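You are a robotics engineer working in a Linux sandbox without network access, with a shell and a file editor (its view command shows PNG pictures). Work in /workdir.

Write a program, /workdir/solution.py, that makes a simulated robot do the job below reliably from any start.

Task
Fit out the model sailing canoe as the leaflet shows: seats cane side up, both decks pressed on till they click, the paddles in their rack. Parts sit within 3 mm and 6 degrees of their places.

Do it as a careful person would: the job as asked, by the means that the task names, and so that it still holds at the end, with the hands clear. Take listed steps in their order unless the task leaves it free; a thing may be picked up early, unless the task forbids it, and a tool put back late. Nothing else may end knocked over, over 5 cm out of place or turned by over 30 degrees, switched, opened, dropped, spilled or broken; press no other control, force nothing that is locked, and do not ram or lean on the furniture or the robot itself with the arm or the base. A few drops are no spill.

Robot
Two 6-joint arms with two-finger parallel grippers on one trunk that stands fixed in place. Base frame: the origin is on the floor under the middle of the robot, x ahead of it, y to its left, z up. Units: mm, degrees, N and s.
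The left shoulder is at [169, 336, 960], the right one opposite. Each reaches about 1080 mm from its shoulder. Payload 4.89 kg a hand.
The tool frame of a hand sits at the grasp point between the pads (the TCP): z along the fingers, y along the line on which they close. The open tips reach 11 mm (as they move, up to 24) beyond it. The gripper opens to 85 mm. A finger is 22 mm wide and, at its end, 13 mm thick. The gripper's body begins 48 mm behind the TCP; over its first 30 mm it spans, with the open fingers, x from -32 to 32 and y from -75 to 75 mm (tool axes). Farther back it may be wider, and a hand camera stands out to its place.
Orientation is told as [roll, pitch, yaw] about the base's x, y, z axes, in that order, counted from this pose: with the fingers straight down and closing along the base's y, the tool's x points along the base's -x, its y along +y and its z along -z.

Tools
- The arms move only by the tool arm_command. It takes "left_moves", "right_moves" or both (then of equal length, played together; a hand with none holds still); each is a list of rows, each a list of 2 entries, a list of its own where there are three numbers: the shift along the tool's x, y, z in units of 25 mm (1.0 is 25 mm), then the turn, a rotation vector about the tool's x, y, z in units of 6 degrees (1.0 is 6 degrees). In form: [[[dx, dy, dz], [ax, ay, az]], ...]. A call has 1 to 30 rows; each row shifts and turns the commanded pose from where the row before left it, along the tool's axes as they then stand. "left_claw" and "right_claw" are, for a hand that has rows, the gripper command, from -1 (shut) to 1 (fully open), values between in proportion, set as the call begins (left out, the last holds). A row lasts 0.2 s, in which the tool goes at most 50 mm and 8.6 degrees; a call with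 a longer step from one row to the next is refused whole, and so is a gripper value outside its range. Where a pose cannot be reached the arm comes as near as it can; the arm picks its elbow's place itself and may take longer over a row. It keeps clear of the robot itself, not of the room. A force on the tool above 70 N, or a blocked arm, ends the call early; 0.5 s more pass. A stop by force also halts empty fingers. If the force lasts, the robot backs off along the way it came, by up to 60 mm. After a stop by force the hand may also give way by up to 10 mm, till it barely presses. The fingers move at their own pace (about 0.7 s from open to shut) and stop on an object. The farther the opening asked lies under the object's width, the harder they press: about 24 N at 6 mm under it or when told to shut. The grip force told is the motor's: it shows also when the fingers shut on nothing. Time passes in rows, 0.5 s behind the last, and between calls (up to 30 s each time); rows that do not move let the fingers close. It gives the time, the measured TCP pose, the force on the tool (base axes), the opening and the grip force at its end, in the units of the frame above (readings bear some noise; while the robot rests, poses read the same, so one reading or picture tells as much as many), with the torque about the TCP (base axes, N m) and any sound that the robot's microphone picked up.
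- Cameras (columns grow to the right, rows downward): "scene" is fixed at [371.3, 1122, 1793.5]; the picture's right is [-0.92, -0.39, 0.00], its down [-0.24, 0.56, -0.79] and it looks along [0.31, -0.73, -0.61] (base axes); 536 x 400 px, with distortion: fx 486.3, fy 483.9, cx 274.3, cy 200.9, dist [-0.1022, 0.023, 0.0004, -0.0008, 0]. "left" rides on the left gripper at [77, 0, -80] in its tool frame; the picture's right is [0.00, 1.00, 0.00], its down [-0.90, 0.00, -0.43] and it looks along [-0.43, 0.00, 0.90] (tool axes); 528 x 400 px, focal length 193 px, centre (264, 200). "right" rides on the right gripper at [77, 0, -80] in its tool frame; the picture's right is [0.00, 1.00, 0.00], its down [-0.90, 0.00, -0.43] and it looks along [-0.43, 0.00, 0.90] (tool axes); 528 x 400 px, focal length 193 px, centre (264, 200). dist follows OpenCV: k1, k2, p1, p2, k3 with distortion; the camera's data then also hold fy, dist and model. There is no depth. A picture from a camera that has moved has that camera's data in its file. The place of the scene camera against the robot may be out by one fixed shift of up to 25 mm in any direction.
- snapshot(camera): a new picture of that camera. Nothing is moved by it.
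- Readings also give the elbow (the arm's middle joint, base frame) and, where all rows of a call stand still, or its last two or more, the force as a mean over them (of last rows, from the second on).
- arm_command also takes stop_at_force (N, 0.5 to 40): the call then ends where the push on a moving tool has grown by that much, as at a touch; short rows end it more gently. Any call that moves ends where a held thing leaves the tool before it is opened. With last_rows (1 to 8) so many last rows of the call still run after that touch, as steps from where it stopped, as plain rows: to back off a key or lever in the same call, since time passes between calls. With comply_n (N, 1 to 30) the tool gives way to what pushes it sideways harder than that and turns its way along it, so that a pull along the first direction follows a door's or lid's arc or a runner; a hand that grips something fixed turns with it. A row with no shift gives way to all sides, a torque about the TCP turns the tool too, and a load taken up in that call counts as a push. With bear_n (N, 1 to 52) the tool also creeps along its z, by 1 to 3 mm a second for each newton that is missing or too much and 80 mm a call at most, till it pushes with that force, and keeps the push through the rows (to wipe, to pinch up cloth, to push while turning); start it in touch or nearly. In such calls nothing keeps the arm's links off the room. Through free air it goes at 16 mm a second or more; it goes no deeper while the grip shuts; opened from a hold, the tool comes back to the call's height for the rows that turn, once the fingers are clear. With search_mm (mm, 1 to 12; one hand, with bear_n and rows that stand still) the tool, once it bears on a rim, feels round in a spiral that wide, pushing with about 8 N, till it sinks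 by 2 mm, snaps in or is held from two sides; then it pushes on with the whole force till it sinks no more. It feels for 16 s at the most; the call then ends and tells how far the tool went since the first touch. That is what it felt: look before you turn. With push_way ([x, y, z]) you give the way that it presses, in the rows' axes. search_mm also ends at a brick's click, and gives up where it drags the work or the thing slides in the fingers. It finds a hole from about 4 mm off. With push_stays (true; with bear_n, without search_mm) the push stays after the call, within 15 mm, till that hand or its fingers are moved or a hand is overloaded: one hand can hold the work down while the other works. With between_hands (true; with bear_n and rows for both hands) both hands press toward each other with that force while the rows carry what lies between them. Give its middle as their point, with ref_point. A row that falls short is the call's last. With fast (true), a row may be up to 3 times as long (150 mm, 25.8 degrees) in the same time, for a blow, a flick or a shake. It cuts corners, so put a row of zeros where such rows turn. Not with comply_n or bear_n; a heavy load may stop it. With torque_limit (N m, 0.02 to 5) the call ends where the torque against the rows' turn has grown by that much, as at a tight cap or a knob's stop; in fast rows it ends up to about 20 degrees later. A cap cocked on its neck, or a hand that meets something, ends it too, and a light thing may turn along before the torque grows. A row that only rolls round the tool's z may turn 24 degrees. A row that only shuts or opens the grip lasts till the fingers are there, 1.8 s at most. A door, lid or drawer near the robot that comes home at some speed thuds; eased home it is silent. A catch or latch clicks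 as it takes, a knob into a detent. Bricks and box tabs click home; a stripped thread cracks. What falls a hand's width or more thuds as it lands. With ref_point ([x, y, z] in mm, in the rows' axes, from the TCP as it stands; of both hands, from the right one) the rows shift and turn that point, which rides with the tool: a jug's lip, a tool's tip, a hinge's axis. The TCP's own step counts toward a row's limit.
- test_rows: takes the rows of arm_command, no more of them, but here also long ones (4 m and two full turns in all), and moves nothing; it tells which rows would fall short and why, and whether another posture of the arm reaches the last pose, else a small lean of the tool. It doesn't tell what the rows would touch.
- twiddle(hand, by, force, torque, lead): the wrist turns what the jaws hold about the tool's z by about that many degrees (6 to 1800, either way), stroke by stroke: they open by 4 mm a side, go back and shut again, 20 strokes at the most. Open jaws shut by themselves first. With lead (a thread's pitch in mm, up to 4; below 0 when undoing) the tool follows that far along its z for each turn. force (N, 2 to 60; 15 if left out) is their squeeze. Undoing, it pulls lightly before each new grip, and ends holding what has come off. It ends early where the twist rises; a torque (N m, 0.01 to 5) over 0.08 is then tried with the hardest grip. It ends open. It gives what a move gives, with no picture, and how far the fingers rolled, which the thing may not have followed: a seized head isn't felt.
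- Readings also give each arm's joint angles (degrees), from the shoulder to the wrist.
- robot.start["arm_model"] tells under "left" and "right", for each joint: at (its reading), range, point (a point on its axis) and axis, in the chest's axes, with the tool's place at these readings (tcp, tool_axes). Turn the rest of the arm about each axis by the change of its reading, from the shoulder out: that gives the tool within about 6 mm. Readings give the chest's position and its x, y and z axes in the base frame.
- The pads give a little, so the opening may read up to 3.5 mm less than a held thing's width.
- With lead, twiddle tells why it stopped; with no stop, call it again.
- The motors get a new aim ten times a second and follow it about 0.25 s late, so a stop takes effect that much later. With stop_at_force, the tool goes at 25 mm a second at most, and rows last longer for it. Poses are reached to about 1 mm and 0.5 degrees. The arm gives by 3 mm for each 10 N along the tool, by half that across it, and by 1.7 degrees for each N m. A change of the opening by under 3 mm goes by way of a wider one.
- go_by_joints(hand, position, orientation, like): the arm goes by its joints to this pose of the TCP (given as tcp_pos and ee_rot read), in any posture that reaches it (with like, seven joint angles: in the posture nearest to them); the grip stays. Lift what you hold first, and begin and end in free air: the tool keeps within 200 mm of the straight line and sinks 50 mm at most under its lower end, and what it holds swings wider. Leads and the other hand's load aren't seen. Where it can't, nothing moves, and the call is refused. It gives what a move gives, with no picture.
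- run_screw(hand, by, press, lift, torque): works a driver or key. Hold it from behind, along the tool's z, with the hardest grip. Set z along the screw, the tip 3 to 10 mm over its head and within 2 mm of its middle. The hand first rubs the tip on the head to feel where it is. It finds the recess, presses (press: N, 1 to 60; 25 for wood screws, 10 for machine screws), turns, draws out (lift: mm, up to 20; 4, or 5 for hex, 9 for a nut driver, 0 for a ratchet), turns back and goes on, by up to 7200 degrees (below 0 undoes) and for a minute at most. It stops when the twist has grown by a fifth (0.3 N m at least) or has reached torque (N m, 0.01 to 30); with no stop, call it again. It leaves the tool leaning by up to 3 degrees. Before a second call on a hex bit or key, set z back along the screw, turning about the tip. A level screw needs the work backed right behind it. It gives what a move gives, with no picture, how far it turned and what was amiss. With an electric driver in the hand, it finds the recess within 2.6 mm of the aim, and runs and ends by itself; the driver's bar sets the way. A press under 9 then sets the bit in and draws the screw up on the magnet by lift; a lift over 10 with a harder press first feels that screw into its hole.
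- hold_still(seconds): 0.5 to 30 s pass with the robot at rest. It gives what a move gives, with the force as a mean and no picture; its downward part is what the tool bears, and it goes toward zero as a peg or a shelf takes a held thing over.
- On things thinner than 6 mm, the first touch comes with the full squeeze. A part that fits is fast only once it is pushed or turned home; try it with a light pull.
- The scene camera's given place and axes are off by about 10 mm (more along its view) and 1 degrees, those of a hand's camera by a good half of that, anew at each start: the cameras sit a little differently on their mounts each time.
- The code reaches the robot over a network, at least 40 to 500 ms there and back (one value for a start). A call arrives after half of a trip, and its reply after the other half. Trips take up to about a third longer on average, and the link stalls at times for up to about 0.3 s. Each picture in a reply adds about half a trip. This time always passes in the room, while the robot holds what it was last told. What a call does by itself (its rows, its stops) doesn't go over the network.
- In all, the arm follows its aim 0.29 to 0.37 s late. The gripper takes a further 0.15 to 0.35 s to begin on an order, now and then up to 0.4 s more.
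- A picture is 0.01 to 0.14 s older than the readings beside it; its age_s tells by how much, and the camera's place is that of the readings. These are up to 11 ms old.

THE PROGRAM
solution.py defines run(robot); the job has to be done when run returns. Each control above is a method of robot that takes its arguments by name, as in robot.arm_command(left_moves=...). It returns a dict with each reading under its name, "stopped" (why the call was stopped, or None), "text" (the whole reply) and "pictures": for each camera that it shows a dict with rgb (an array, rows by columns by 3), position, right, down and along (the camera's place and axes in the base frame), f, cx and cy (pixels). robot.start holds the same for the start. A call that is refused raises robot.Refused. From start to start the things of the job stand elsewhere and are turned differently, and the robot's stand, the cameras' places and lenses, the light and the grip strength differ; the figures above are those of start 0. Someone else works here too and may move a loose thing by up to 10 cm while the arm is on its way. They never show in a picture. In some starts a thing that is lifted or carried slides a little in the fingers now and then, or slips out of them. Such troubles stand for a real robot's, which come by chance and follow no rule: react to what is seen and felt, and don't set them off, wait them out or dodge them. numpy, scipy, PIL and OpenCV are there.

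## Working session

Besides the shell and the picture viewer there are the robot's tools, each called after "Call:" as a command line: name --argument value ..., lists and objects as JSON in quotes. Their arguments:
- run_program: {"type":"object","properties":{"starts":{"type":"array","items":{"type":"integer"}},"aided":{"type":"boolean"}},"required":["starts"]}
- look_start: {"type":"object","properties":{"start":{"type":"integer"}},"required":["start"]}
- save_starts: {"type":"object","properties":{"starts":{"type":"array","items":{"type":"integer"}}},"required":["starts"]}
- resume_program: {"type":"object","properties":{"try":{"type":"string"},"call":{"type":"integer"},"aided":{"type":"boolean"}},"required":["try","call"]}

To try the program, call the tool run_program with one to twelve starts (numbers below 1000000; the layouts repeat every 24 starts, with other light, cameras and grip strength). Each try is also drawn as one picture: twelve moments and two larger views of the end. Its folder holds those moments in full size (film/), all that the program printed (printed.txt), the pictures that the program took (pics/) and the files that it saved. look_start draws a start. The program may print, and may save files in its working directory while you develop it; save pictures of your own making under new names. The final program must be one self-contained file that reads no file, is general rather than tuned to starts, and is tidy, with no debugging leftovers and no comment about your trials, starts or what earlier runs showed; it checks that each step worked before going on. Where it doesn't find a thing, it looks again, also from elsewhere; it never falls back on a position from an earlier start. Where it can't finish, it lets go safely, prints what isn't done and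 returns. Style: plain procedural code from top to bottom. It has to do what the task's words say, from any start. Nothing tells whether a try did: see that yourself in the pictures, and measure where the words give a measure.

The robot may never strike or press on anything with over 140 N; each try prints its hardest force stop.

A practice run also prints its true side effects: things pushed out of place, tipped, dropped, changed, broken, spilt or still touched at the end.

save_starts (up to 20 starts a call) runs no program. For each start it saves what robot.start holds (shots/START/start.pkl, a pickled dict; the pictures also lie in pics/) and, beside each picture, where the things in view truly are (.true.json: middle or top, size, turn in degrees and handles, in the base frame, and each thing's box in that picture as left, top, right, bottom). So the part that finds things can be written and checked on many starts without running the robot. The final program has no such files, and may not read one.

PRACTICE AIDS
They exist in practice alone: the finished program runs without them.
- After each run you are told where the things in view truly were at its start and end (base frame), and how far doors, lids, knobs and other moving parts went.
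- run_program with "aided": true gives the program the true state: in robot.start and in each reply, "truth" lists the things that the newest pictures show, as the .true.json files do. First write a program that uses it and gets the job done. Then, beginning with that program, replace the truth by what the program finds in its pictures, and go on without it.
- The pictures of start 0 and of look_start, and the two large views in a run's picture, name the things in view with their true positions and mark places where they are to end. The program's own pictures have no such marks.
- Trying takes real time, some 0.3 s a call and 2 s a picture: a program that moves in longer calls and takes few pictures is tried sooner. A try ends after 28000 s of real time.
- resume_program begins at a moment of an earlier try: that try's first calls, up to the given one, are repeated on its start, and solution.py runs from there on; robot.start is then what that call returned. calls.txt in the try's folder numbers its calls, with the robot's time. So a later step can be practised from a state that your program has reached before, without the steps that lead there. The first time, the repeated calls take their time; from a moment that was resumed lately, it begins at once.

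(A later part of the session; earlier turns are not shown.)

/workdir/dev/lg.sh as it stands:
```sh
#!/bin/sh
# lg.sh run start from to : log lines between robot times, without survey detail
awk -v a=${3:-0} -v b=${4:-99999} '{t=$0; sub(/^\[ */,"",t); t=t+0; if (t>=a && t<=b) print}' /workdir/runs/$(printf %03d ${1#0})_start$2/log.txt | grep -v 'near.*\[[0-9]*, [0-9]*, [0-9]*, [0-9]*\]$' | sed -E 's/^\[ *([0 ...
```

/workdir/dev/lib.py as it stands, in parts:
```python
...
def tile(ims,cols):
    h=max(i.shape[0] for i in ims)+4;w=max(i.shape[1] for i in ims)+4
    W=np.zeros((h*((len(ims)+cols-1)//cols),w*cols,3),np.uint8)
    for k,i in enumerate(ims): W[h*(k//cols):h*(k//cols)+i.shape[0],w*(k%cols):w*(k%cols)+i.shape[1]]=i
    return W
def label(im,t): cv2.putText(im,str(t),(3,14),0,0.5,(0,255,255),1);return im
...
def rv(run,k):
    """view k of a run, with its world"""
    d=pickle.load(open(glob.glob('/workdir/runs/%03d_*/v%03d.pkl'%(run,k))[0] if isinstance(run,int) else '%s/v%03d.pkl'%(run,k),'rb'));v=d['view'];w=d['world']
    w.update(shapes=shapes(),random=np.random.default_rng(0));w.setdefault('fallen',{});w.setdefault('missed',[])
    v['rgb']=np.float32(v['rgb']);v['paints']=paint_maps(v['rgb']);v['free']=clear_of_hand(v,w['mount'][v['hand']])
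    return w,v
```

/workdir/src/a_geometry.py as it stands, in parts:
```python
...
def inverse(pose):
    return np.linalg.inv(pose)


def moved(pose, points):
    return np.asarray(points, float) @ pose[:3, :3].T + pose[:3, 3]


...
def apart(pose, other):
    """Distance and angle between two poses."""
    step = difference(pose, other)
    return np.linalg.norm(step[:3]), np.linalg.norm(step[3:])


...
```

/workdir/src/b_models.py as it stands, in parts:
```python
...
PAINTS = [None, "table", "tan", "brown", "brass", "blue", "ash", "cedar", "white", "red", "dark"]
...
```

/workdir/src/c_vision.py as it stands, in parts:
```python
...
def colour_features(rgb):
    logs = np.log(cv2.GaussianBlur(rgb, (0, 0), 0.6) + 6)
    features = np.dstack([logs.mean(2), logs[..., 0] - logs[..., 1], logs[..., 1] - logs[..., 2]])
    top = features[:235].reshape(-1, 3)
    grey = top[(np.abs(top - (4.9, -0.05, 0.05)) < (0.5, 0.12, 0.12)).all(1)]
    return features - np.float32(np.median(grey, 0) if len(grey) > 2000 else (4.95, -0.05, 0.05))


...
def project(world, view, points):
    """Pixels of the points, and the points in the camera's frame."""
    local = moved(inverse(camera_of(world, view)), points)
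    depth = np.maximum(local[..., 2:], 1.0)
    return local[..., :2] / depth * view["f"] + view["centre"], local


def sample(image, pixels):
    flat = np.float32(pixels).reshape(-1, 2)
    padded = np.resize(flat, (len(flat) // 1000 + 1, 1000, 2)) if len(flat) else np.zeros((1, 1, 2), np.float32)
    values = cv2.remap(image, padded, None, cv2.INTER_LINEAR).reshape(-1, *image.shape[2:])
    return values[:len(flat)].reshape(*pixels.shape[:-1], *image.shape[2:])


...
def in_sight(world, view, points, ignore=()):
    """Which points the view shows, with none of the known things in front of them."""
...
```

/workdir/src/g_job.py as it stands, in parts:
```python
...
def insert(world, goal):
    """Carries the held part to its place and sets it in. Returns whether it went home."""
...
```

```bash
cd /workdir; W=200 dev/lg.sh 22 84 | tail -90
```

```text
77 p16] hull True (([697.7, -89.8, 740.8]), (-0.1)) [([ 2.7, -0.5, 0.5, -0.2, 0. , 0.3]), ([ 0. , 1.4, -7.3, 0.1, -0.2, 0.1])]
77 p16] survey: missing []
131 p19] near floor board [ 918. -179.2 745.5] hd 146 tilt 1 moved 0.3/0.7 met 0.84 col 0.88 [16, 17, 18]
131 p19] plan floor board ('right', 'cost 2.0 w 26 open 38', ([ 916.5, -177.9, 769.2, -6.9, -9.5, -33.7]), 'to', ([697.7, -91.9, 808.4, 12. , -0. , 89.9]))
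155 p21] weight 0.10
155 p22] grip share 0.92/453 change [ 0.2 -0.3 -0.4 0. 0.4 0. ] met 0.81
155 p22] take floor board gap 26.3
163 p23] grip share 0.75/459 SLID [ 0. -0.1 -2.8 -0. 0. 0. ] change [ 0.3 0.8 2.3 -0.1 0.1 0. ] met 0.76
163 p23] aim [-0.1 -0.1 0.1 -0. -0. 0. ]
166 p24] grip share 0.98/451 change [ 0.1 -0.3 0.4 0. 0.1 0. ] met 0.78
166 p24] aim [ 0.1 -0.1 0.2 -0. 0. 0. ]
172 p24] bear 3 off [ 0.3 0.4 0.5 -0.3 0. 0. ] F [-0.04, -0.14, -0.41]
172 p25] home share 0.94/466
178 p25] insert
186 p27] seated floor board [ 0.4 0.1 -1.3 1. -0. 0.1] met 0.74 col 0.81 [25, 26]
186 p27] ===== floor board
211 p30] near short seat [919.9 241.3 761. ] hd -18 tilt 8 moved 1.0/179.9 met 0.72 col 0.84 [27, 28, 29]
211 p30] plan short seat ('left', 'cost 0.9 w 26 open 38', ([918.7, 244.9, 783.6, -11.2, -9.6, -17.4]), 'to', ([695.8, 22.1, 836.7, -0. , -12. , -0.1]))
229 p32] weight 0.01
229 p33] grip share 0.94/445 change [-0.3 0.2 0.5 -0.2 0.2 -0. ] met 0.53
229 p33] take short seat gap 26.6
234 p34] grip share 0.85/448 change [-0. -0.1 0. -0. -0. 0. ] met 0.51
234 p34] aim [ 0.2 -0.1 -0. -0. 0. 0. ]
237 p35] grip share 0.96/434 change [ 0.3 0.2 -0.3 -0. 0. -0. ] met 0.51
237 p35] aim [ 0.2 0.1 0. -0. 0. 0. ]
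248 p35] bear 3 off [ 0. -0.2 1.7 0. -0.1 -0.2] F [-0.09, 0.06, 2.95]
248 p36] ** not home share 0.93/432
254 p37] grip share 0.95/432 change [-0.5 -0.2 0. -0.1 0.1 0. ] met 0.52
254 p37] aim [ 0.4 -0.1 0.1 -0. 0. 0. ]
257 p38] grip share 0.97/430 change [ 0.4 0.3 0.4 -0. 0. -0. ] met 0.55
257 p38] aim [-0. 0.1 -0. -0. 0. 0. ]
275 p38] bear 3 off [ 0.4 -0.2 1.4 0. 0. 0. ] F [0.06, 0.14, 2.78]
275 p39] home share 0.93/434
280 p39] insert
286 p41] seated short seat [ 0. -0.3 -0. -0. -0.6 0.1] met 0.72 col 0.76 [39, 40]
286 p41] ===== short seat
301 p44] near yoke [959.1 134.5 760.8] hd -165 tilt 0 moved 0.4/0.4 met 0.71 col 0.79 [41, 42, 43]
301 p44] plan yoke ('left', 'cost 0.6 w 14 open 26', ([954.6, 133.2, 781.9, 6.5, -23.5, 15.4]), 'to', ([693.2, -89.8, 834.9, -0. , -24. , -0.1]))
322 p46] weight 0.18
322 p47] grip share 0.82/467 change [0.4 0.1 0.1 0. 0.5 0.1] met 0.73
322 p47] take yoke gap 13.9
327 p48] grip share 0.88/456 change [-0.5 0.3 -0.3 0.1 0.1 0. ] met 0.71
327 p48] aim [ 0.4 0. -0.1 -0. 0. 0. ]
330 p49] grip share 0.90/475 change [-0. 0.1 -0.3 -0. 0. -0. ] met 0.76
330 p49] aim [ 0.4 0. 0. -0. 0. 0. ]
338 p49] bear 3 off [ 0. 0.3 0.6 -0.2 0.2 -0. ] F [0.03, 0.11, 1.55]
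338 p50] home share 0.67/490
344 p50] insert
350 p52] seated yoke [ 0. 0.1 -0.1 0. -0.4 0.3] met 0.58 col 0.47 [50, 51]
350 p52] ===== yoke
366 p55] near long seat [974.2 78.5 760.9] hd -165 tilt 0 moved 0.5/0.4 met 0.85 col 0.66 [52, 53, 54]
366 p55] plan long seat ('left', 'cost 1.2 w 26 open 38', ([970.1, 77.3, 781.6, 6.3, -23.2, 15.2]), 'to', ([ 693.3, -147.8, 834.5, -0. , -24. , -0.1]))
384 p57] weight 0.05
384 p58] grip share 0.88/433 change [ 0.1 0.1 -0.2 0.1 0.9 0.1] met 0.80
384 p58] take long seat gap 26.1
390 p58] ! left [] ['stopped in row 17 (left hand): the held thing left the tool; the commanded pose is now the measured one'] gap 0.0 [699.0, -144.9, 883.0]
390 p58] ** travel failed left [ 694.3 -148. 861.2] [ 699. -144.9 883. ]
390 p58] ** insert failed
392 p58] ** DROPPED long seat [ 699.8 -143.7 952.8]
423 p66] hull True (([697.7, -89.8, 740.8]), (-0.1)) [([ 2.7, -0.5, 0.5, -0.2, 0. , 0.3]), ([ 0. , 1.4, -7.3, 0.1, -0.2, 0.1])]
464 p69] ** fallen long seat found (([ 698.4, -278.2, 811.4]), [0.01, 0.0, 1.0]) truth None
464 p69] survey: missing []
488 p72] near long seat [ 707. -271.1 786.7] hd 57 tilt 54 moved 27.1/59.4 met 0.56 col 0.61 [69, 70, 71]
488 p72] plan long seat None
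488 p72] plan long seat None
552 p80] hull True (([697.7, -89.8, 740.8]), (-0.1)) [([ 2.7, -0.5, 0.5, -0.2, 0. , 0.3]), ([ 0. , 1.4, -7.3, 0.1, -0.2, 0.1])]
591 p83] ** fallen long seat found (([ 695.8, -269.1, 819.4]), [-0.52, 0.11, 0.85]) truth None
591 p83] survey: missing []
617 p86] near long seat [ 696.4 -276. 814.2] hd -80 tilt 27 moved 8.6/6.2 met 0.41 col 0.48 [83, 84, 85]
652 p94] hull True (([697.7, -89.8, 740.8]), (-0.1)) [([ 2.7, -0.5, 0.5, -0.2, 0. , 0.3]), ([ 0. , 1.4, -7.3, 0.1, -0.2, 0.1])]
698 p97] ** fallen long seat found (([ 694.9, -267.4, 820.2]), [-0.5, 0.17, 0.85]) truth None
698 p97] survey: missing []
719 p100] near long seat [ 694.8 -270.5 819.2] hd -79 tilt 36 moved 3.3/5.2 met 0.51 col 0.48 [97, 98, 99]
719 p100] plan long seat ('right', 'cost 1.7 w 26 open 38', ([ 688.1, -267.8, 848.9, 10.8, -11.9, 93.4]), 'to', ([ 717.1, -147.9, 837.3, 0.1, 24. , -0.1]))
730 p101] ** seems moved long seat
730 p101] ** take failed long seat gap 38.5
765 p109] hull True (([697.7, -89.8, 740.8]), (-0.1)) [([ 2.7, -0.5, 0.5, -0.2, 0. , 0.3]), ([ 0. , 1.4, -7.3, 0.1, -0.2, 0.1])]
805 p112] ** fallen long seat found (([ 693.6, -276.1, 804.6]), [-0.36, 0.3, 0.88]) truth None
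805 p112] survey: missing []
827 p115] near long seat [ 694.6 -273. 813.9] hd 106 tilt 38 moved 9.8/179.1 met 0.42 col 0.48 [112, 113, 114]
862 p123] hull True (([697.7, -89.8, 740.8]), (-0.1)) [([ 2.7, -0.5, 0.5, -0.2, 0. , 0.3]), ([ 0. , 1.4, -7.3, 0.1, -0.2, 0.1])]
890 p126] ** fallen long seat found (([ 694.9, -266.7, 820.7]), [0.5, -0.16, 0.85]) truth None
890 p126] survey: missing []
907 p129] near long seat [ 696. -273. 829.5] hd 91 tilt 61 moved 10.9/33.9 met 0.47 col 0.44 [126, 127, 128]
942 p137] hull True (([697.7, -89.8, 740.8]), (-0.1)) [([ 2.7, -0.5, 0.5, -0.2, 0. , 0.3]), ([ 0. , 1.4, -7.3, 0.1, -0.2, 0.1])]
972 p140] ** fallen long seat found (([ 704. , -277.5, 801.1]), [-0.38, -0.21, 0.9]) truth None
972 p140] survey: missing []
999 p143] near long seat [ 703.9 -261.8 811.3] hd -109 tilt 0 moved 18.7/28.0 met 0.45 col 0.47 [140, 141, 142]
999 p143] ** FAILED long seat
```

```bash
cd /workdir && for s in 30 39 40 41 42 44 45; do echo == $s; W=170 dev/lg.sh 22 $s | grep -E '\*\*|survey|weight' | awk '/weight/{printf "%s ", $NF; next} {print}' ; echo; done
```

```text
== 30
81 p16] survey: missing []
0.13 258 p38] survey: missing []
0.17 0.08 0.08 0.22 557 p80] ** not home share 0.86/493
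576 p83] ** not home share 0.88/499
594 p86] ** not home share 0.81/377
610 p89] ** not home share 0.82/495
0.31 0.11 0.02 0.32 0.14 -0.04 
== 39
93 p16] survey: missing []
0.22 -0.00 0.17 0.28 0.03 644 p81] survey: missing []
756 p91] survey: missing []
867 p101] survey: missing []
0.15 0.15 0.06 -0.08 0.18 0.08 0.02 
== 40
74 p16] survey: missing []
164 p29] survey: missing []
0.22 0.10 0.12 -0.03 0.13 0.08 0.12 0.03 -0.11 0.16 -0.02 
== 41
83 p16] survey: missing []
0.26 0.17 0.19 0.24 0.23 0.01 0.13 0.14 0.12 0.06 0.18 0.01 0.07 
== 42
76 p16] survey: missing []
0.29 -0.03 0.05 -0.02 -0.04 452 p69] ** not home share 0.89/280
457 p70] ** aim None
460 p71] ** aim None
493 p79] survey: missing []
528 p80] ** aim None
532 p81] ** aim None
534 p81] ** insert failed
579 p89] survey: missing []
0.08 659 p98] ** not home share 0.86/422
682 p101] ** not home share 0.86/411
0.34 0.09 0.04 0.22 0.12 0.16 
== 44
79 p16] survey: missing []
0.25 0.06 0.16 0.05 0.11 0.01 0.12 0.28 -0.06 -0.04 0.22 0.20 1032 p133] ** not home share 0.81/373

== 45
82 p16] survey: missing []
0.15 0.20 0.06 0.23 0.02 0.08 0.21 0.12 783 p103] ** DROPPED fore paddle [ 850.2 -316.7 991. ]
783 p103] ** take failed fore paddle gap 0.0
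854 p114] ** fallen fore paddle found (([ 850.5, -310.4, 811.7]), [-0.0, 0.05, 1.0]) truth None
854 p114] survey: missing []
0.17 0.08 -0.10 
```

```bash
cd /workdir/dev && export OMP_NUM_THREADS=1 OPENBLAS_NUM_THREADS=1; cat v3.py v2.py; python3 - <<'E'
from lib import *
ims=[]
for k in (66,67,68,61,64,62):
    w,v=rv('/workdir/runs/022_start84',k)
    ims.append(label(np.ascontiguousarray(np.uint8(v['rgb'])[...,::-1]),k))
cv2.imwrite('/tmp/a.png',tile(ims,3))
E
```

```text
# v3.py run start worldk k... : whole pictures with all believed poses
from lib import *
d='/workdir/runs/%03d_start%s'%(int(sys.argv[1]),sys.argv[2]);ims=[];w,_=rv(d,int(sys.argv[3]))
for k in map(int,sys.argv[4:]):
    v=rv(d,k)[1]
    ims.append(label(draw(w,v,{n:T for n,T in w['poses'].items() if not os.environ.get('N') or n in os.environ['N'].split(',')},float(os.environ.get('S',1)),None),k))
cv2.imwrite('/tmp/a.png',tile(ims,int(os.environ.get('C',2))))
# v2.py run start k... : plain crops round the held part
from lib import *
d='/workdir/runs/%03d_start%s'%(int(sys.argv[1]),sys.argv[2]);ims=[];R=int(os.environ.get('R',110));S=int(os.environ.get('S',3));n=os.environ.get('N')
for k in map(int,sys.argv[3:]):
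    w,v=rv(d,k);n=n or w['held']['name'];T=w['poses'][n]
    c=project(w,v,moved(T,w['shapes'][n]['middle']))[0]
    im=draw(w,v,{n:T} if os.environ.get('E') else {},S,None)
    ims.append(label(cv2.getRectSubPix(im,(R*S,R*S),(float(round(c[0]*S)+.5),float(round(c[1]*S)+.5))),k))
cv2.imwrite('/tmp/a.png',tile(ims,int(os.environ.get('C',3))))
```

View /tmp/a.png

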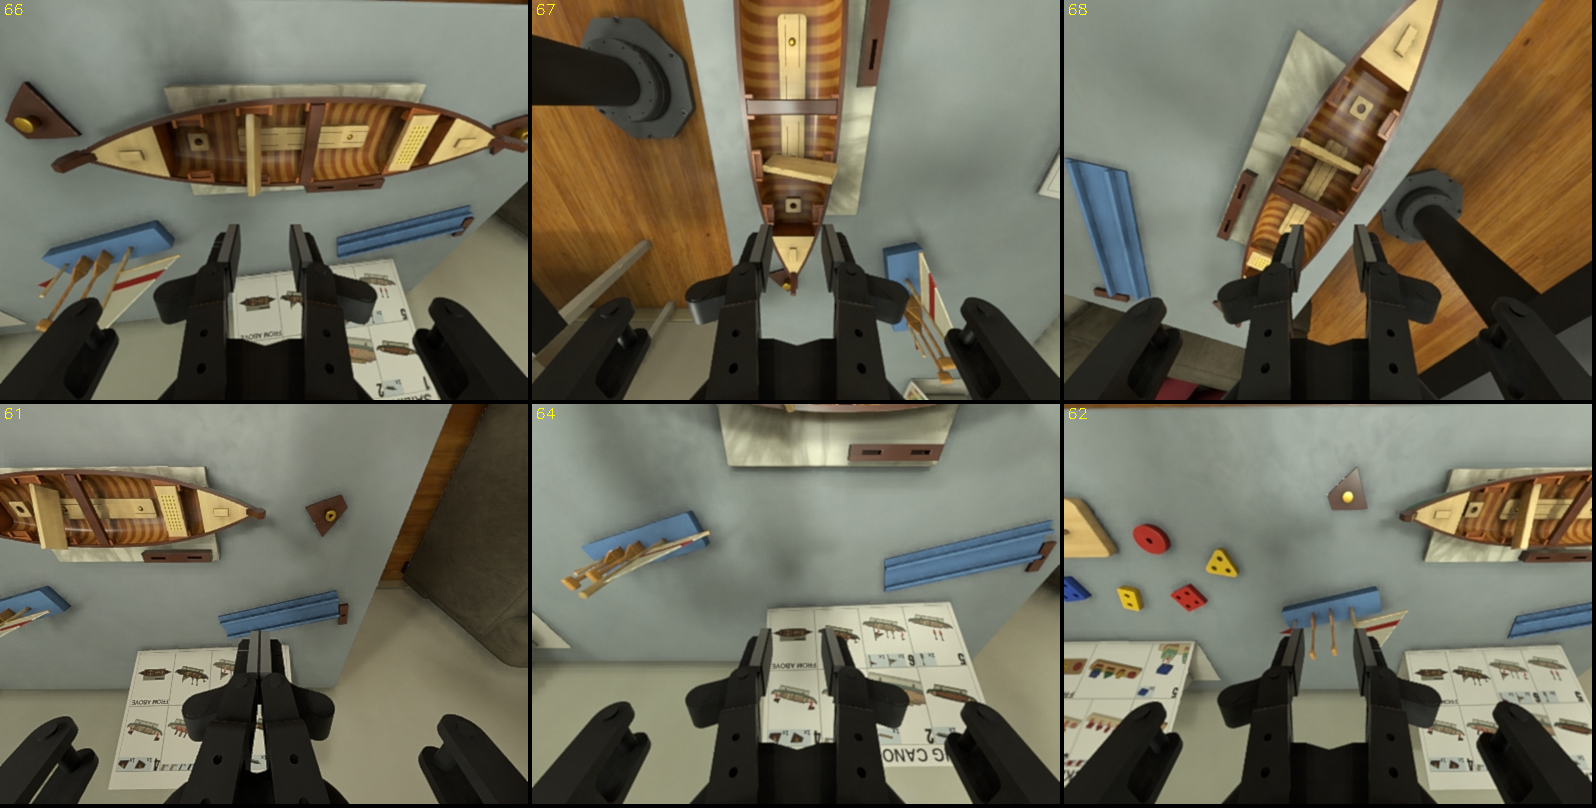

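```bash
cd /workdir && for s in 30 39 40 41 42 44 45; do echo == $s; W=190 dev/lg.sh 22 $s | grep -E 'seated (aft|fore|mast |penn)' | grep -v thwart; done; W=200 dev/lg.sh 22 44 | sed -n '/===== stern deck/,/===== fore paddle/p'
```

```text
== 30
880 p122] seated aft paddle [-0.3 0. -0.2 -0.2 2. -0.6] met 0.82 col 0.64 [120, 121]
1005 p132] seated fore paddle [-0. 0. -0.4 0.2 0.2 1.4] met 0.79 col 0.59 [130, 131]
1096 p142] seated mast [ 0.1 -0.9 -0.8 -2.9 -0.3 -4.2] met 0.77 col 0.56 [140, 141]
1192 p152] seated pennant [ 0. -0.1 -1. -1. -0.1 0.6] met 0.81 col 0.64 [150, 151]
1211 p154] seated aft paddle [-0.3 -0. -0.6 -0.1 2.5 -0.8] met 0.86 col 0.59 [152, 153]
1211 p154] seated fore paddle [ 0. 0. -0.1 0.3 -0.2 1.4] met 0.80 col 0.59 [152, 153]
1211 p154] seated mast [ 0. -0.8 0.2 -2.4 -0.2 -2.2] met 0.64 col 0.08 [152, 153]
1211 p154] seated pennant [ 0.1 -0.1 -0.1 -0.9 -0.5 -0.9] met 0.80 col 0.48 [152, 153]
== 39
1226 p134] seated aft paddle [ 0.3 -0. -0.4 0.1 -2. 0.2] met 0.82 col 0.66 [132, 133]
1339 p144] seated fore paddle [-0. -0. -0.3 0.1 0.3 1. ] met 0.74 col 0.59 [142, 143]
1428 p154] seated mast [ 0.1 -1.1 -0.7 -3.3 -0.3 -0.4] met 0.68 col 0.57 [152, 153]
1510 p164] seated pennant [ 0. -0.4 -0.7 -3.4 -0.4 0. ] met 0.77 col 0.48 [162, 163]
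1528 p166] seated aft paddle [ 0.3 0. -0.3 0.2 -2.3 -1.3] met 0.74 col 0.68 [164, 165]
1528 p166] seated fore paddle [ 0. 0. 0.2 0.2 -0.3 1.5] met 0.72 col 0.65 [164, 165]
1528 p166] seated mast [-0.1 0.6 -0.1 1.7 0.2 0.1] met 0.66 col 0.31 [164, 165]
1528 p166] seated pennant [-0.1 -0. 0. -0.1 0.4 -0.4] met 0.76 col 0.31 [164, 165]
== 40
824 p115] seated aft paddle [-0. -0. -0.4 0.2 0. 0.7] met 0.82 col 0.39 [113, 114]
940 p125] seated fore paddle [ 0. 0. -0.5 0.4 -0.4 -1.1] met 0.75 col 0.58 [123, 124]
1021 p135] seated mast [-0. -1. -0.8 -3. 0. -0.3] met 0.75 col 0.48 [133, 134]
1105 p145] seated pennant [ 0. -0.4 -0.9 -3.4 -0.1 0.4] met 0.79 col 0.52 [143, 144]
1120 p147] seated aft paddle [ 0.1 0. -0.3 0.5 -0.6 0.5] met 0.74 col 0.57 [145, 146]
1120 p147] seated fore paddle [ 0. 0. 0.1 0.2 -0.3 1.2] met 0.83 col 0.49 [145, 146]
1120 p147] seated mast [-0.4 0.3 -0.1 0.9 1.1 0.2] met 0.60 col 0.08 [145, 146]
1120 p147] seated pennant [ 0.1 -0.4 -0. -2.8 -0.9 -0.2] met 0.70 col 0.35 [145, 146]
== 41
955 p111] seated aft paddle [ 0.3 0. -0.2 -0.2 -2.5 -0.4] met 0.78 col 0.59 [109, 110]
1083 p121] seated fore paddle [ 0.2 -0. -0.1 0. -1.7 -0.8] met 0.79 col 0.59 [119, 120]
1169 p131] seated mast [ 0. -1. -1.4 -3.1 -0.2 0.1] met 0.86 col 0.43 [129, 130]
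1266 p141] seated pennant [ 0.1 -0.1 -0.4 -1.4 -0.8 1.1] met 0.82 col 0.37 [139, 140]
1282 p143] seated aft paddle [ 0.4 -0. -0.2 -0.2 -2.9 1.2] met 0.81 col 0.59 [141, 142]
1282 p143] seated fore paddle [ 0.3 -0. -0. -0.2 -2. 1.4] met 0.80 col 0.53 [141, 142]
1282 p143] seated mast [-0.8 -0.1 0. -0.4 2.6 1.3] met 0.59 col -0.03 [141, 142]
1282 p143] seated pennant [ 0. -0.2 -0. -1.3 -0.2 1.2] met 0.75 col 0.32 [141, 142]
== 42
948 p134] seated aft paddle [-0. -0. -0.5 -0.4 0.2 -1.2] met 0.65 col 0.64 [132, 133]
1063 p144] seated fore paddle [ 0.2 -0. -0.3 -0.1 -1.4 -0. ] met 0.66 col 0.60 [142, 143]
1151 p154] seated mast [ 0.1 -1. -0.3 -3. -0.3 -0.1] met 0.78 col 0.55 [152, 153]
1247 p164] seated pennant [ 0. -0.3 -0.3 -2. -0.7 2.4] met 0.71 col 0.63 [162, 163]
1262 p166] seated aft paddle [ 0. -0. 0. -0.2 -0.2 -0.2] met 0.73 col 0.58 [164, 165]
1262 p166] seated fore paddle [ 0.2 -0.1 0.7 -0.6 -1.4 2.8] met 0.67 col 0.55 [164, 165]
1262 p166] seated mast [ 0.2 -0. 0.1 0. -0.4 -0.4] met 0.52 col 0.14 [164, 165]
1262 p166] seated pennant [-0. -0.3 0.1 -1.9 -0.1 2.8] met 0.58 col 0.44 [164, 165]
== 44
766 p105] seated aft paddle [ 0. -0. 0.1 -0.5 -0.2 -0.6] met 0.72 col 0.67 [103, 104]
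878 p115] seated fore paddle [ 0.5 -0. -0.1 0. -3.2 -1.4] met 0.78 col 0.67 [113, 114]
968 p125] seated mast [-0.1 -1. -0.5 -3. 0.2 -0.1] met 0.71 col 0.59 [123, 124]
1074 p138] seated pennant [ 0.3 -0.3 0.3 -2.1 -2.8 0.8] met 0.77 col 0.57 [136, 137]
1090 p140] seated aft paddle [ 0. -0. -0.2 -0.2 -0.1 -1.1] met 0.72 col 0.64 [138, 139]
1090 p140] seated fore paddle [ 0.4 -0. -0.1 -0.1 -3.4 1.2] met 0.73 col 0.58 [138, 139]
1090 p140] seated mast [-0.1 -1. -0.2 -3.1 0.5 0. ] met 0.59 col 0.25 [138, 139]
1090 p140] seated pennant [ 0.2 -0.3 0.1 -2. -1.2 0.7] met 0.60 col 0.23 [138, 139]
== 45
739 p99] seated aft paddle [-0.3 -0. -0. 0.1 2.5 0.1] met 0.73 col 0.57 [97, 98]
990 p125] seated fore paddle [-0.1 -0. 0.1 -0.2 0.9 0.5] met 0.72 col 0.56 [123, 124]
1072 p135] seated mast [ 0.1 -1.1 -0.3 -3.3 -0.3 -0.2] met 0.68 col 0.51 [133, 134]
1158 p145] seated pennant [ 0.1 -0.2 -0.8 -1.5 -0.5 0.2] met 0.62 col 0.53 [143, 144]
1174 p147] seated aft paddle [-0.3 0. -0. 0.4 2.6 0.8] met 0.76 col 0.44 [145, 146]
1174 p147] seated fore paddle [-0.1 -0. 0.4 -0.3 0.6 2. ] met 0.70 col 0.50 [145, 146]
1174 p147] seated mast [ 0. -1. -0.1 -3.1 0. 0.5] met 0.54 col 0.16 [145, 146]
1174 p147] seated pennant [ 0.1 -0.2 0. -1.4 -1. 0.8] met 0.61 col 0.50 [145, 146]
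643 p95] ===== stern deck
666 p97] near aft paddle [ 903.2 -415.1 745.6] hd 8 tilt 2 moved 0.5/1.1 met 0.74 col 0.50 [95, 96]
666 p97] plan aft paddle ('right', 'cost 0.2 w 8 open 20', ([ 900.7, -409.9, 888.5, -0.6, -12.1, 7.8]), 'to', ([780.6, 69.6, 903.5, 12. , -0. , 89.9]))
687 p99] weight -0.06
687 p100] grip share 0.90/341 change [-0.2 -0.4 -0.2 -0. -0.1 -0.3] met 0.82
687 p100] take aft paddle gap 8.1
696 p101] grip share 0.86/362 change [-0.1 0.2 0.4 0. 0.1 0. ] met 0.81
696 p101] aim [-0.6 0.2 0. -0. -0. 0. ]
700 p102] grip share 0.92/364 change [ 0.3 0.1 -0.3 0. -0. -0. ] met 0.80
700 p102] aim [-0.7 0.3 0.1 0. -0. 0.1]
718 p102] bear 3 off [-0.2 -0.3 0.3 0. -0.1 -0.1] F [-0.05, -0.03, 1.89]
718 p103] home share 0.87/362
724 p103] plan aft paddle ('left', 'cost 0.0 w 8 open 20', ([779.7, 71.8, 902.1, 0. , -0.1, 89.8]), 'to', ([780.6, 71.8, 901.8, 0. , -0. , 89.9]))
749 p103] stood upright
749 p103] insert
766 p105] seated aft paddle [ 0. -0. 0.1 -0.5 -0.2 -0.6] met 0.72 col 0.67 [103, 104]
766 p105] ===== aft paddle
791 p107] near fore paddle [ 897.1 -374.8 745.7] hd 7 tilt 3 moved 0.6/1.9 met 0.70 col 0.50 [105, 106]
791 p107] plan fore paddle ('right', 'cost 2.2 w 18 open 30', ([ 895.8, -369. , 888.4, 8.7, 0.9, 97.5]), 'to', ([778.3, 7.8, 903.4, -0. , -12. , -0.1]))
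810 p109] weight -0.04
810 p110] grip share 0.84/421 change [-0.6 0.7 0.6 -0.1 -0.3 0. ] met 0.72
810 p110] take fore paddle gap 18.1
818 p111] grip share 0.76/409 change [ 0.8 0.1 -0.5 -0.1 0.1 0. ] met 0.81
818 p111] aim [-0.6 0.1 0. -0. -0. 0.1]
821 p112] grip share 0.93/402 change [-0.2 -0.1 0.3 0. 0.1 -0. ] met 0.82
821 p112] aim [-0.4 -0.1 0. -0. -0. 0.1]
832 p112] bear 3 off [ 0.5 0.3 -0.7 0.1 0.1 0. ] F [-0.09, -0.13, 1.48]
832 p113] home share 0.89/443
838 p113] plan fore paddle ('left', 'cost 0.0 w 8 open 20', ([780.5, 8. , 901.1, 0.1, 0.1, -90. ]), 'to', ([780.5, 7.8, 901.8, 0. , -0. , -90.1]))
862 p113] stood upright
862 p113] insert
878 p115] seated fore paddle [ 0.5 -0. -0.1 0. -3.2 -1.4] met 0.78 col 0.67 [113, 114]
878 p115] ===== fore paddle
```

```bash
cd /workdir && W=200 dev/lg.sh 22 30 1005 1100; echo; W=200 dev/lg.sh 22 30 500 660;  echo; W=200 dev/lg.sh 22 42 395 720
```

```text
1005 p132] seated fore paddle [-0. 0. -0.4 0.2 0.2 1.4] met 0.79 col 0.59 [130, 131]
1005 p132] ===== fore paddle
1018 p134] near mast [ 898.2 -294.7 746.6] hd 91 tilt 4 moved 0.6/0.5 met 0.82 col 0.61 [132, 133]
1018 p134] plan mast ('right', 'cost 0.2 w 8 open 20', ([ 896.6, -282.2, 941.4, -3.7, -0.5, 0.8]), 'to', ([ 698.3, -158. , 976.2, 0. , -0. , 0. ]))
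1038 p136] ! right ['stop_at_force'] ['stopped in row 4 (right hand): the force on the tool changed by as much as was asked; the commanded pose now l'] gap 7.8 [897.4, -285.1, 940.4]
1044 p136] weight 0.14
1044 p137] grip share 0.89/483 change [-0.5 -0.4 -0.3 0.1 -0.2 0.5] met 0.91
1044 p137] take mast gap 7.8
1049 p138] grip share 0.84/476 change [ 0.3 0.1 0. 0.1 0.1 -0.2] met 0.89
1049 p138] aim [ 0.2 0.1 0. -0. 0. -0. ]
1052 p139] grip share 0.93/479 change [-0.2 -0.1 0.1 -0.1 0.1 0.1] met 0.89
1052 p139] aim [ 0.2 -0.1 -0. -0. 0. -0. ]
1079 p139] bear 3 off [ 0.2 -0.2 -1.6 0.2 -0. 0.2] F [0.07, -0.17, 1.65]
1079 p140] home share 0.81/484 SLID [-0.1 -0. 0.5 0. -0.5 -2.9]
1087 p140] insert
1096 p142] seated mast [ 0.1 -0.9 -0.8 -2.9 -0.3 -4.2] met 0.77 col 0.56 [140, 141]
1096 p142] ===== mast

516 p74] near mast thwart [849.8 25.7 744.9] hd 169 tilt 0 moved 0.6/0.3 met 0.87 col 0.84 [71, 72, 73]
516 p74] plan mast thwart ('left', 'cost 0.6 w 20 open 32', ([849.8, 25.8, 766.2, -0.2, -0. , -11.1]), 'to', ([ 698.3, -158. , 835.3, 0. , -0. , 0. ]))
537 p76] weight 0.22
537 p77] grip share 0.85/483 change [ 0.2 -0.2 -0.3 -0. -0.4 -0.1] met 0.86
537 p77] take mast thwart gap 20.1
543 p78] grip share 0.68/490 change [ 0.1 0.1 -0.1 0. -0.1 -0. ] met 0.78
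543 p78] aim [-0. -0.1 0. 0. -0. -0.1]
546 p79] grip share 0.76/495 change [-0. -0.4 -0. -0.1 0.1 -0. ] met 0.71
546 p79] aim [-0.1 -0.4 0.1 0. -0. -0.1]
557 p79] bear 3 off [ 0.4 -0.2 5.2 -0. -0.1 0.1] F [-0.16, 0.23, 3.11]
557 p80] ** not home share 0.86/493
561 p81] grip share 0.82/493 change [ 0.1 0.1 0.2 -0. -0. -0. ] met 0.76
561 p81] aim [-0. -0.2 0. 0. -0. -0.1]
565 p82] grip share 0.80/497 change [ 0. 0. 0. 0. -0. 0.] met 0.75
565 p82] aim [ 0.1 -0.4 0.1 0. -0. -0.1]
576 p82] bear 3 off [ 1.2 0.1 5.4 -0.2 -0. -0.3] F [-0.51, 0.35, 2.89]
576 p83] ** not home share 0.88/499
581 p84] grip share 0.78/499 change [-0.1 -0.2 0.1 0.1 -0.1 0. ] met 0.81
581 p84] aim [-0.2 -0.3 0. 0. -0. -0.1]
584 p85] grip share 0.77/379 change [ 0.2 0.7 0.3 -0.1 0. 0. ] met 0.69
584 p85] aim [-0.2 -0.1 0. 0. -0. -0.1]
594 p85] bear 3 off [-0.6 -0.5 4.6 -0.2 -0.1 0.2] F [-0.28, 0.41, 2.76]
594 p86] ** not home share 0.81/377
599 p87] grip share 0.76/377 change [-0.2 -0.6 -0.1 0.1 -0.1 0. ] met 0.78
599 p87] aim [-0.3 -0.3 -0. 0. -0. -0.1]
602 p88] grip share 0.74/378 change [ 0. 0.3 -0.2 -0. -0. -0. ] met 0.70
602 p88] aim [-0.1 -0.1 0. 0. -0. -0.1]
610 p88] bear 3 off [ 0. 0.5 5.1 -0.1 -0.3 -0.4] F [-0.31, 0.14, 3.05]
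610 p89] ** not home share 0.82/495
615 p90] grip share 0.80/495 change [-0.3 -0.3 0.2 0. 0.1 -0. ] met 0.81
615 p90] aim [-0.1 -0.2 0. 0. -0. -0.1]
618 p91] grip share 0.78/498 change [ 0.4 0.1 -0.3 -0. -0.1 -0. ] met 0.75
618 p91] aim [-0.2 -0.3 0. 0. -0. -0. ]
624 p91] bear 3 off [ 0.1 -0.8 0.6 0.3 0. 0.2] F [-0.95, 0.6, 1.65]
624 p92] home share 0.81/380
629 p92] insert
636 p94] seated mast thwart [ 0. -1. 0.5 0. -0.4 0.3] met 0.75 col 0.56 [92, 93]
636 p94] ===== mast thwart
652 p96] near bow deck [ 704.3 -350.6 741. ] hd 121 tilt 1 moved 0.4/0.1 met 0.79 col 0.70 [94, 95]
652 p96] plan bow deck ('right', 'cost 0.1 w 16 open 28', ([ 704.4, -350.9, 775.2, 0.5, 0.2, -59.4]), 'to', ([ 698.3, -217. , 849.1, 0. , -0. , 90. ]))

406 p63] near mast thwart [956.9 378.9 755.1] hd -122 tilt 28 moved 0.9/2.8 met 0.72 col 0.75 [60, 61, 62]
406 p63] plan mast thwart ('left', 'cost 5.9 w 20 open 32', ([955.8, 360.5, 779. , 39.9, -4.9, 44.4]), 'to', ([ 676.6, -107.9, 834.9, -0. , -48. , -0.1]))
428 p65] weight -0.04
428 p66] grip share 0.89/253 change [-0.6 -0. 0.2 -0.1 1.1 0.1] met 0.31
428 p66] take mast thwart gap 20.3
434 p67] grip share 1.01/392 change [-0.1 0. -0.1 -0. 0.1 0. ] met 0.25
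434 p67] aim [ 0.2 0.1 0. -0. 0. 0. ]
438 p68] grip share 0.92/255 change [ 0.1 0. -0.1 -0. 0. 0. ] met 0.31
438 p68] aim [-0. -0.1 -0. 0. 0. 0. ]
452 p68] bear 3 off [-0.2 -0.4 5.5 0. -0. 0.3] F [0.27, 0.15, 2.86]
452 p69] ** not home share 0.89/280
457 p70] grip share 0.88/280 change [-0.1 -0.3 -0.2 -0. 0. -0. ] met 0.17
457 p70] ** aim None
460 p71] grip share 0.97/256 change [-0.1 0.5 0.2 -0. 0.1 0. ] met 0.17
460 p71] ** aim None
493 p79] hull True (([697.9, 10.1, 740.4]), (-0.04)) [([ 4.7, -0.1, -7.4, 0. , -0.5, -0.3]), ([ 0.8, -0.6, 0.5, 0.1, -0.3, -0.6])]
493 p79] survey: missing []
528 p80] grip share 0.85/494 SLID [ 0. -0. -0.6 0. -0. 0. ] change [ 0.7 -0.3 0.3 -0. 0. 0. ] met 0.13
528 p80] ** aim None
532 p81] grip share 0.97/276 change [-0.4 0.1 -0.1 0. 0.1 0.1] met 0.15
532 p81] ** aim None
534 p81] ** insert failed
549 p81] set down [857.9 -69.9 744.4]
579 p89] hull True (([697.9, 10.1, 740.4]), (-0.04)) [([ 4.7, -0.1, -7.4, 0. , -0.5, -0.3]), ([ 0.8, -0.6, 0.5, 0.1, -0.3, -0.6])]
579 p89] survey: missing []
624 p92] near mast thwart [858.5 -68.6 743.9] hd 90 tilt 0 moved 0.5/0.2 met 0.82 col 0.82 [89, 90, 91]
624 p92] plan mast thwart ('right', 'cost 0.5 w 20 open 32', ([858.4, -68.6, 765.2, 0. , -0.1, -89.7]), 'to', ([ 697.8, -107.9, 834.6, 0. , -0. , -0. ]))
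640 p94] weight 0.08
640 p95] grip share 0.80/428 change [-0.1 -0.5 -0.3 0. -0.5 -0.2] met 0.79
640 p95] take mast thwart gap 19.9
647 p96] grip share 0.42/428 change [ 0.6 0.2 0.1 -0. -0.1 0. ] met 0.76
647 p96] aim [-0.1 -0.1 0. 0. -0. -0. ]
650 p97] grip share 0.82/416 change [ 0.1 -0. 0.2 -0. -0.1 0. ] met 0.74
650 p97] aim [-0.3 -0.1 -0. 0. -0. -0. ]
659 p97] bear 3 off [ 0.7 0.5 4.4 0.2 -0.2 -0.1] F [-0.63, -0.21, 3.01]
659 p98] ** not home share 0.86/422
664 p99] grip share 0.80/422 change [-0.3 -0.3 -0.3 0. -0. 0. ] met 0.76
664 p99] aim [ 0.1 -0.2 0. 0. -0. -0. ]
667 p100] grip share 0.79/426 change [ 0.2 0.3 -0.1 -0. -0. 0. ] met 0.73
667 p100] aim [ 0. -0. 0. 0. -0. -0.1]
682 p100] bear 3 off [ 1. 0.2 4.8 0.2 -0.2 -0.1] F [-0.62, -0.24, 2.76]
682 p101] ** not home share 0.86/411
686 p102] grip share 0.78/411 change [ 0.1 0. 0.1 -0. -0. -0. ] met 0.77
686 p102] aim [-0.2 0.1 -0. 0. -0. -0. ]
690 p103] grip share 0.80/426 change [-0. -0.1 0.1 -0. -0. 0. ] met 0.72
690 p103] aim [-0.1 -0.1 0. 0. -0. -0. ]
695 p103] bear 3 off [-0.1 0.1 0.2 -0.2 0. -0.1] F [-0.52, -0.26, 1.59]
695 p104] home share 0.74/435
701 p104] insert
707 p106] seated mast thwart [-0. 0.1 0.1 -0. 0.1 -0.2] met 0.69 col 0.56 [104, 105]
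707 p106] ===== mast thwart
716 p108] near bow deck [ 653.3 -380.5 740.1] hd -139 tilt 0 moved 0.2/0.3 met 0.79 col 0.81 [106, 107]
716 p108] plan bow deck ('right', 'cost 0.1 w 16 open 28', ([ 653.1, -380.5, 774.3, 0.1, -0.3, 41.2]), 'to', ([ 697.8, -166.9, 848.5, 0. , -0. , 90. ]))
```

```bash
cd /workdir/dev && export OMP_NUM_THREADS=1 OPENBLAS_NUM_THREADS=1; python3 - <<'E'
from lib import *
ims=[]
def changed(a,b):
    K=np.array([[a['f'],0,a['centre'][0]],[0,a['f'],a['centre'][1]],[0,0,1]])
    rel=inverse(a['told'])@b['told']
    H=K@(rel[:3,:3]+np.outer(rel[:3,3],[0,0,1])/250)@np.linalg.inv(K)
    old=cv2.warpPerspective(a['rgb'],H,a['rgb'].shape[1::-1],flags=cv2.WARP_INVERSE_MAP|cv2.INTER_LINEAR,borderMode=cv2.BORDER_REPLICATE)
    f=lambda x:np.log(cv2.GaussianBlur(x,(0,0),0.7)+12)
    old,new=f(old),f(b['rgb']);k=np.ones((3,3))
    d=np.maximum(np.maximum(new-cv2.dilate(old,k),cv2.erode(old,k)-new),0)
    print(apart(a['told'],b['told']))
    return np.linalg.norm(d,axis=2)
for k,j in ((3,61),(7,65),(4,62)):
    w,a=rv('/workdir/runs/022_start84',k);w,b=rv('/workdir/runs/022_start84',j)
    ims.append(label(np.ascontiguousarray(np.uint8(b['rgb'])[...,::-1]),k))
    ims.append(cv2.cvtColor(np.uint8(np.clip(changed(a,b)*600,0,255)),cv2.COLOR_GRAY2BGR))
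cv2.imwrite('/tmp/a.png',tile(ims[::2]+ims[1::2],3))
E
```

```text
(np.float64(4.071854614300415), np.float64(0.22864137439265272))
(np.float64(4.330127018922289), np.float64(0.28768828509371636))
(np.float64(3.586084215408425), np.float64(0.5728308554736234))
```

View /tmp/a.png

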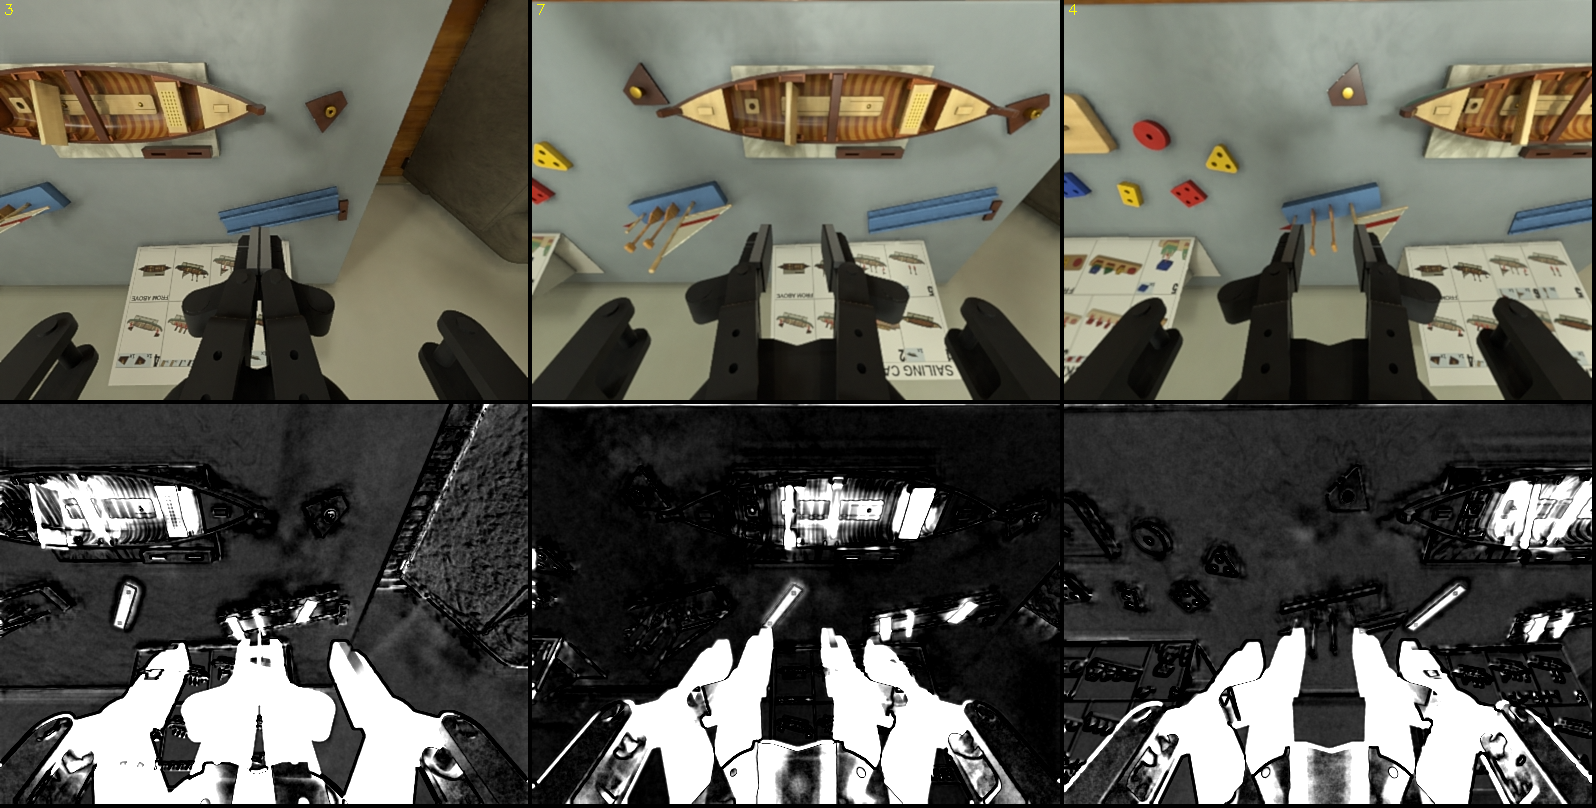

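```bash
cd /workdir/dev && export OMP_NUM_THREADS=1 OPENBLAS_NUM_THREADS=1; python3 - <<'E'
from lib import *
ims=[]
for r,k in (('022_start84',66),('022_start30',92),('022_start40',143)):
    w,v=rv('/workdir/runs/'+r,k)
    ims.append(label(np.ascontiguousarray(np.uint8(v['rgb'])[:260,:,::-1]),k))
    for p in ('tan','brown','ash'): ims.append(label(cv2.cvtColor(v['paints'][PAINTS.index(p)][:260],cv2.COLOR_GRAY2BGR),p))
cv2.imwrite('/tmp/a.png',tile(sum([ims[i::4] for i in range(4)],[]),3))
E
```

```text
(no output)
```

View /tmp/a.png

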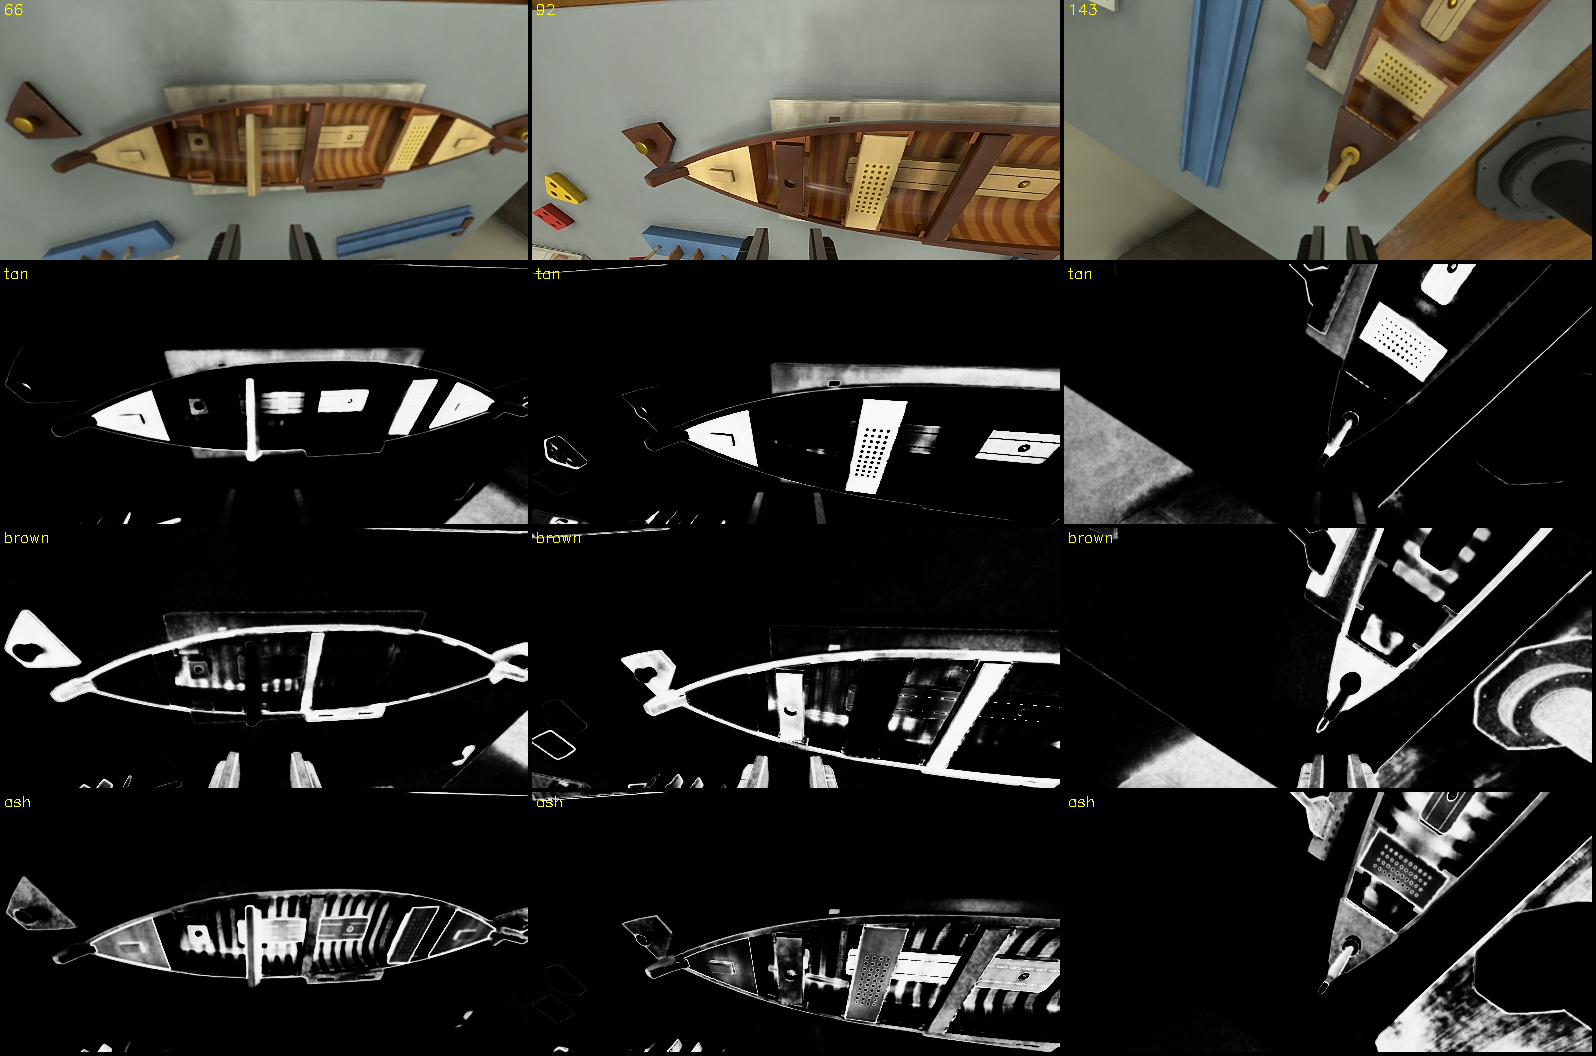

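```bash
cd /workdir/dev && export OMP_NUM_THREADS=1 OPENBLAS_NUM_THREADS=1; python3 - <<'E'
from lib import *
import matplotlib
E
python3 - <<'E'
import sys;sys.path.insert(0,'/workdir/dev')
from lib import *
R=np.random.default_rng(0);S={k:[] for k in('board','cedar','slab','seat')}
for d in sorted(glob.glob('/workdir/runs/02[12]_*')):
    fs=sorted(glob.glob(d+'/v*.pkl'))
    for k in range(30,len(fs),5):
        w,v=rv(d,k)
        if w['held'] or w['fallen'] or 'floor board' not in w['fitted']: continue
        H=w['poses']['hull'];F=colour_features(v['rgb'])
        sets={'board':moved(H,np.c_[R.uniform(-10,10,200),R.uniform(-72,72,200),np.full(200,49)]),
              'slab':moved(H,np.c_[R.uniform(-44,93,300),R.uniform(-145,145,300),np.full(300,17.5)])}
        f=w['shapes']['hull']['faces'];f=f[(f[:,7]==PAINTS.index('cedar'))&(f[:,2]<62)];f=f[R.integers(0,len(f),200)]
        sets['cedar']=moved(H,f[:,:3]+f[:,3:6]*.5)
        for n,P in sets.items():
            ok=in_sight(w,v,P)
            for e in ((3,0,0),(-3,0,0),(0,3,0),(0,-3,0)): ok&=in_sight(w,v,P+e+(0,0,2*(n=='cedar')))
            S[n].append(sample(F,project(w,v,P[ok])[0]))
S={n:np.vstack(x) for n,x in S.items() if x};pickle.dump(S,open('/tmp/cols.pkl','wb'))
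ims=[]
for n,x in S.items():
    print(n,len(x),np.percentile(x,[5,25,50,75,95],axis=0).T)
    for a,b,ra,rb in((0,1,(-2,.7),(-.1,.9)),(2,1,(-.1,1.3),(-.1,.9)),(0,2,(-2,.7),(-.1,1.3))):
        h=np.histogram2d(x[:,b],x[:,a],100,[rb,ra])[0][::-1]
        im=cv2.applyColorMap(cv2.resize(np.uint8(255*np.sqrt(h/h.max())),None,fx=3,fy=3,interpolation=0),cv2.COLORMAP_JET)
        ims.append(label(im,'%s x%d%s y%d%s'%(n,a,ra,b,rb)))
cv2.imwrite('/tmp/a.png',tile(ims,3))
E
```

```text
board 5599 [[-0.73 -0.24  0.01  0.17  0.29]
 [ 0.14  0.19  0.2   0.23  0.32]
 [ 0.24  0.31  0.35  0.39  0.48]]
cedar 2828 [[-1.34 -0.87 -0.56 -0.31  0.  ]
 [ 0.2   0.34  0.42  0.49  0.6 ]
 [ 0.12  0.31  0.48  0.59  0.76]]
slab 4983 [[-0.89 -0.21  0.04  0.21  0.36]
 [ 0.04  0.06  0.07  0.1   0.28]
 [ 0.05  0.1   0.12  0.15  0.36]]Traceback (most recent call last):
  File "<stdin>", line 2, in <module>
ModuleNotFoundError: No module named 'matplotlib'
```

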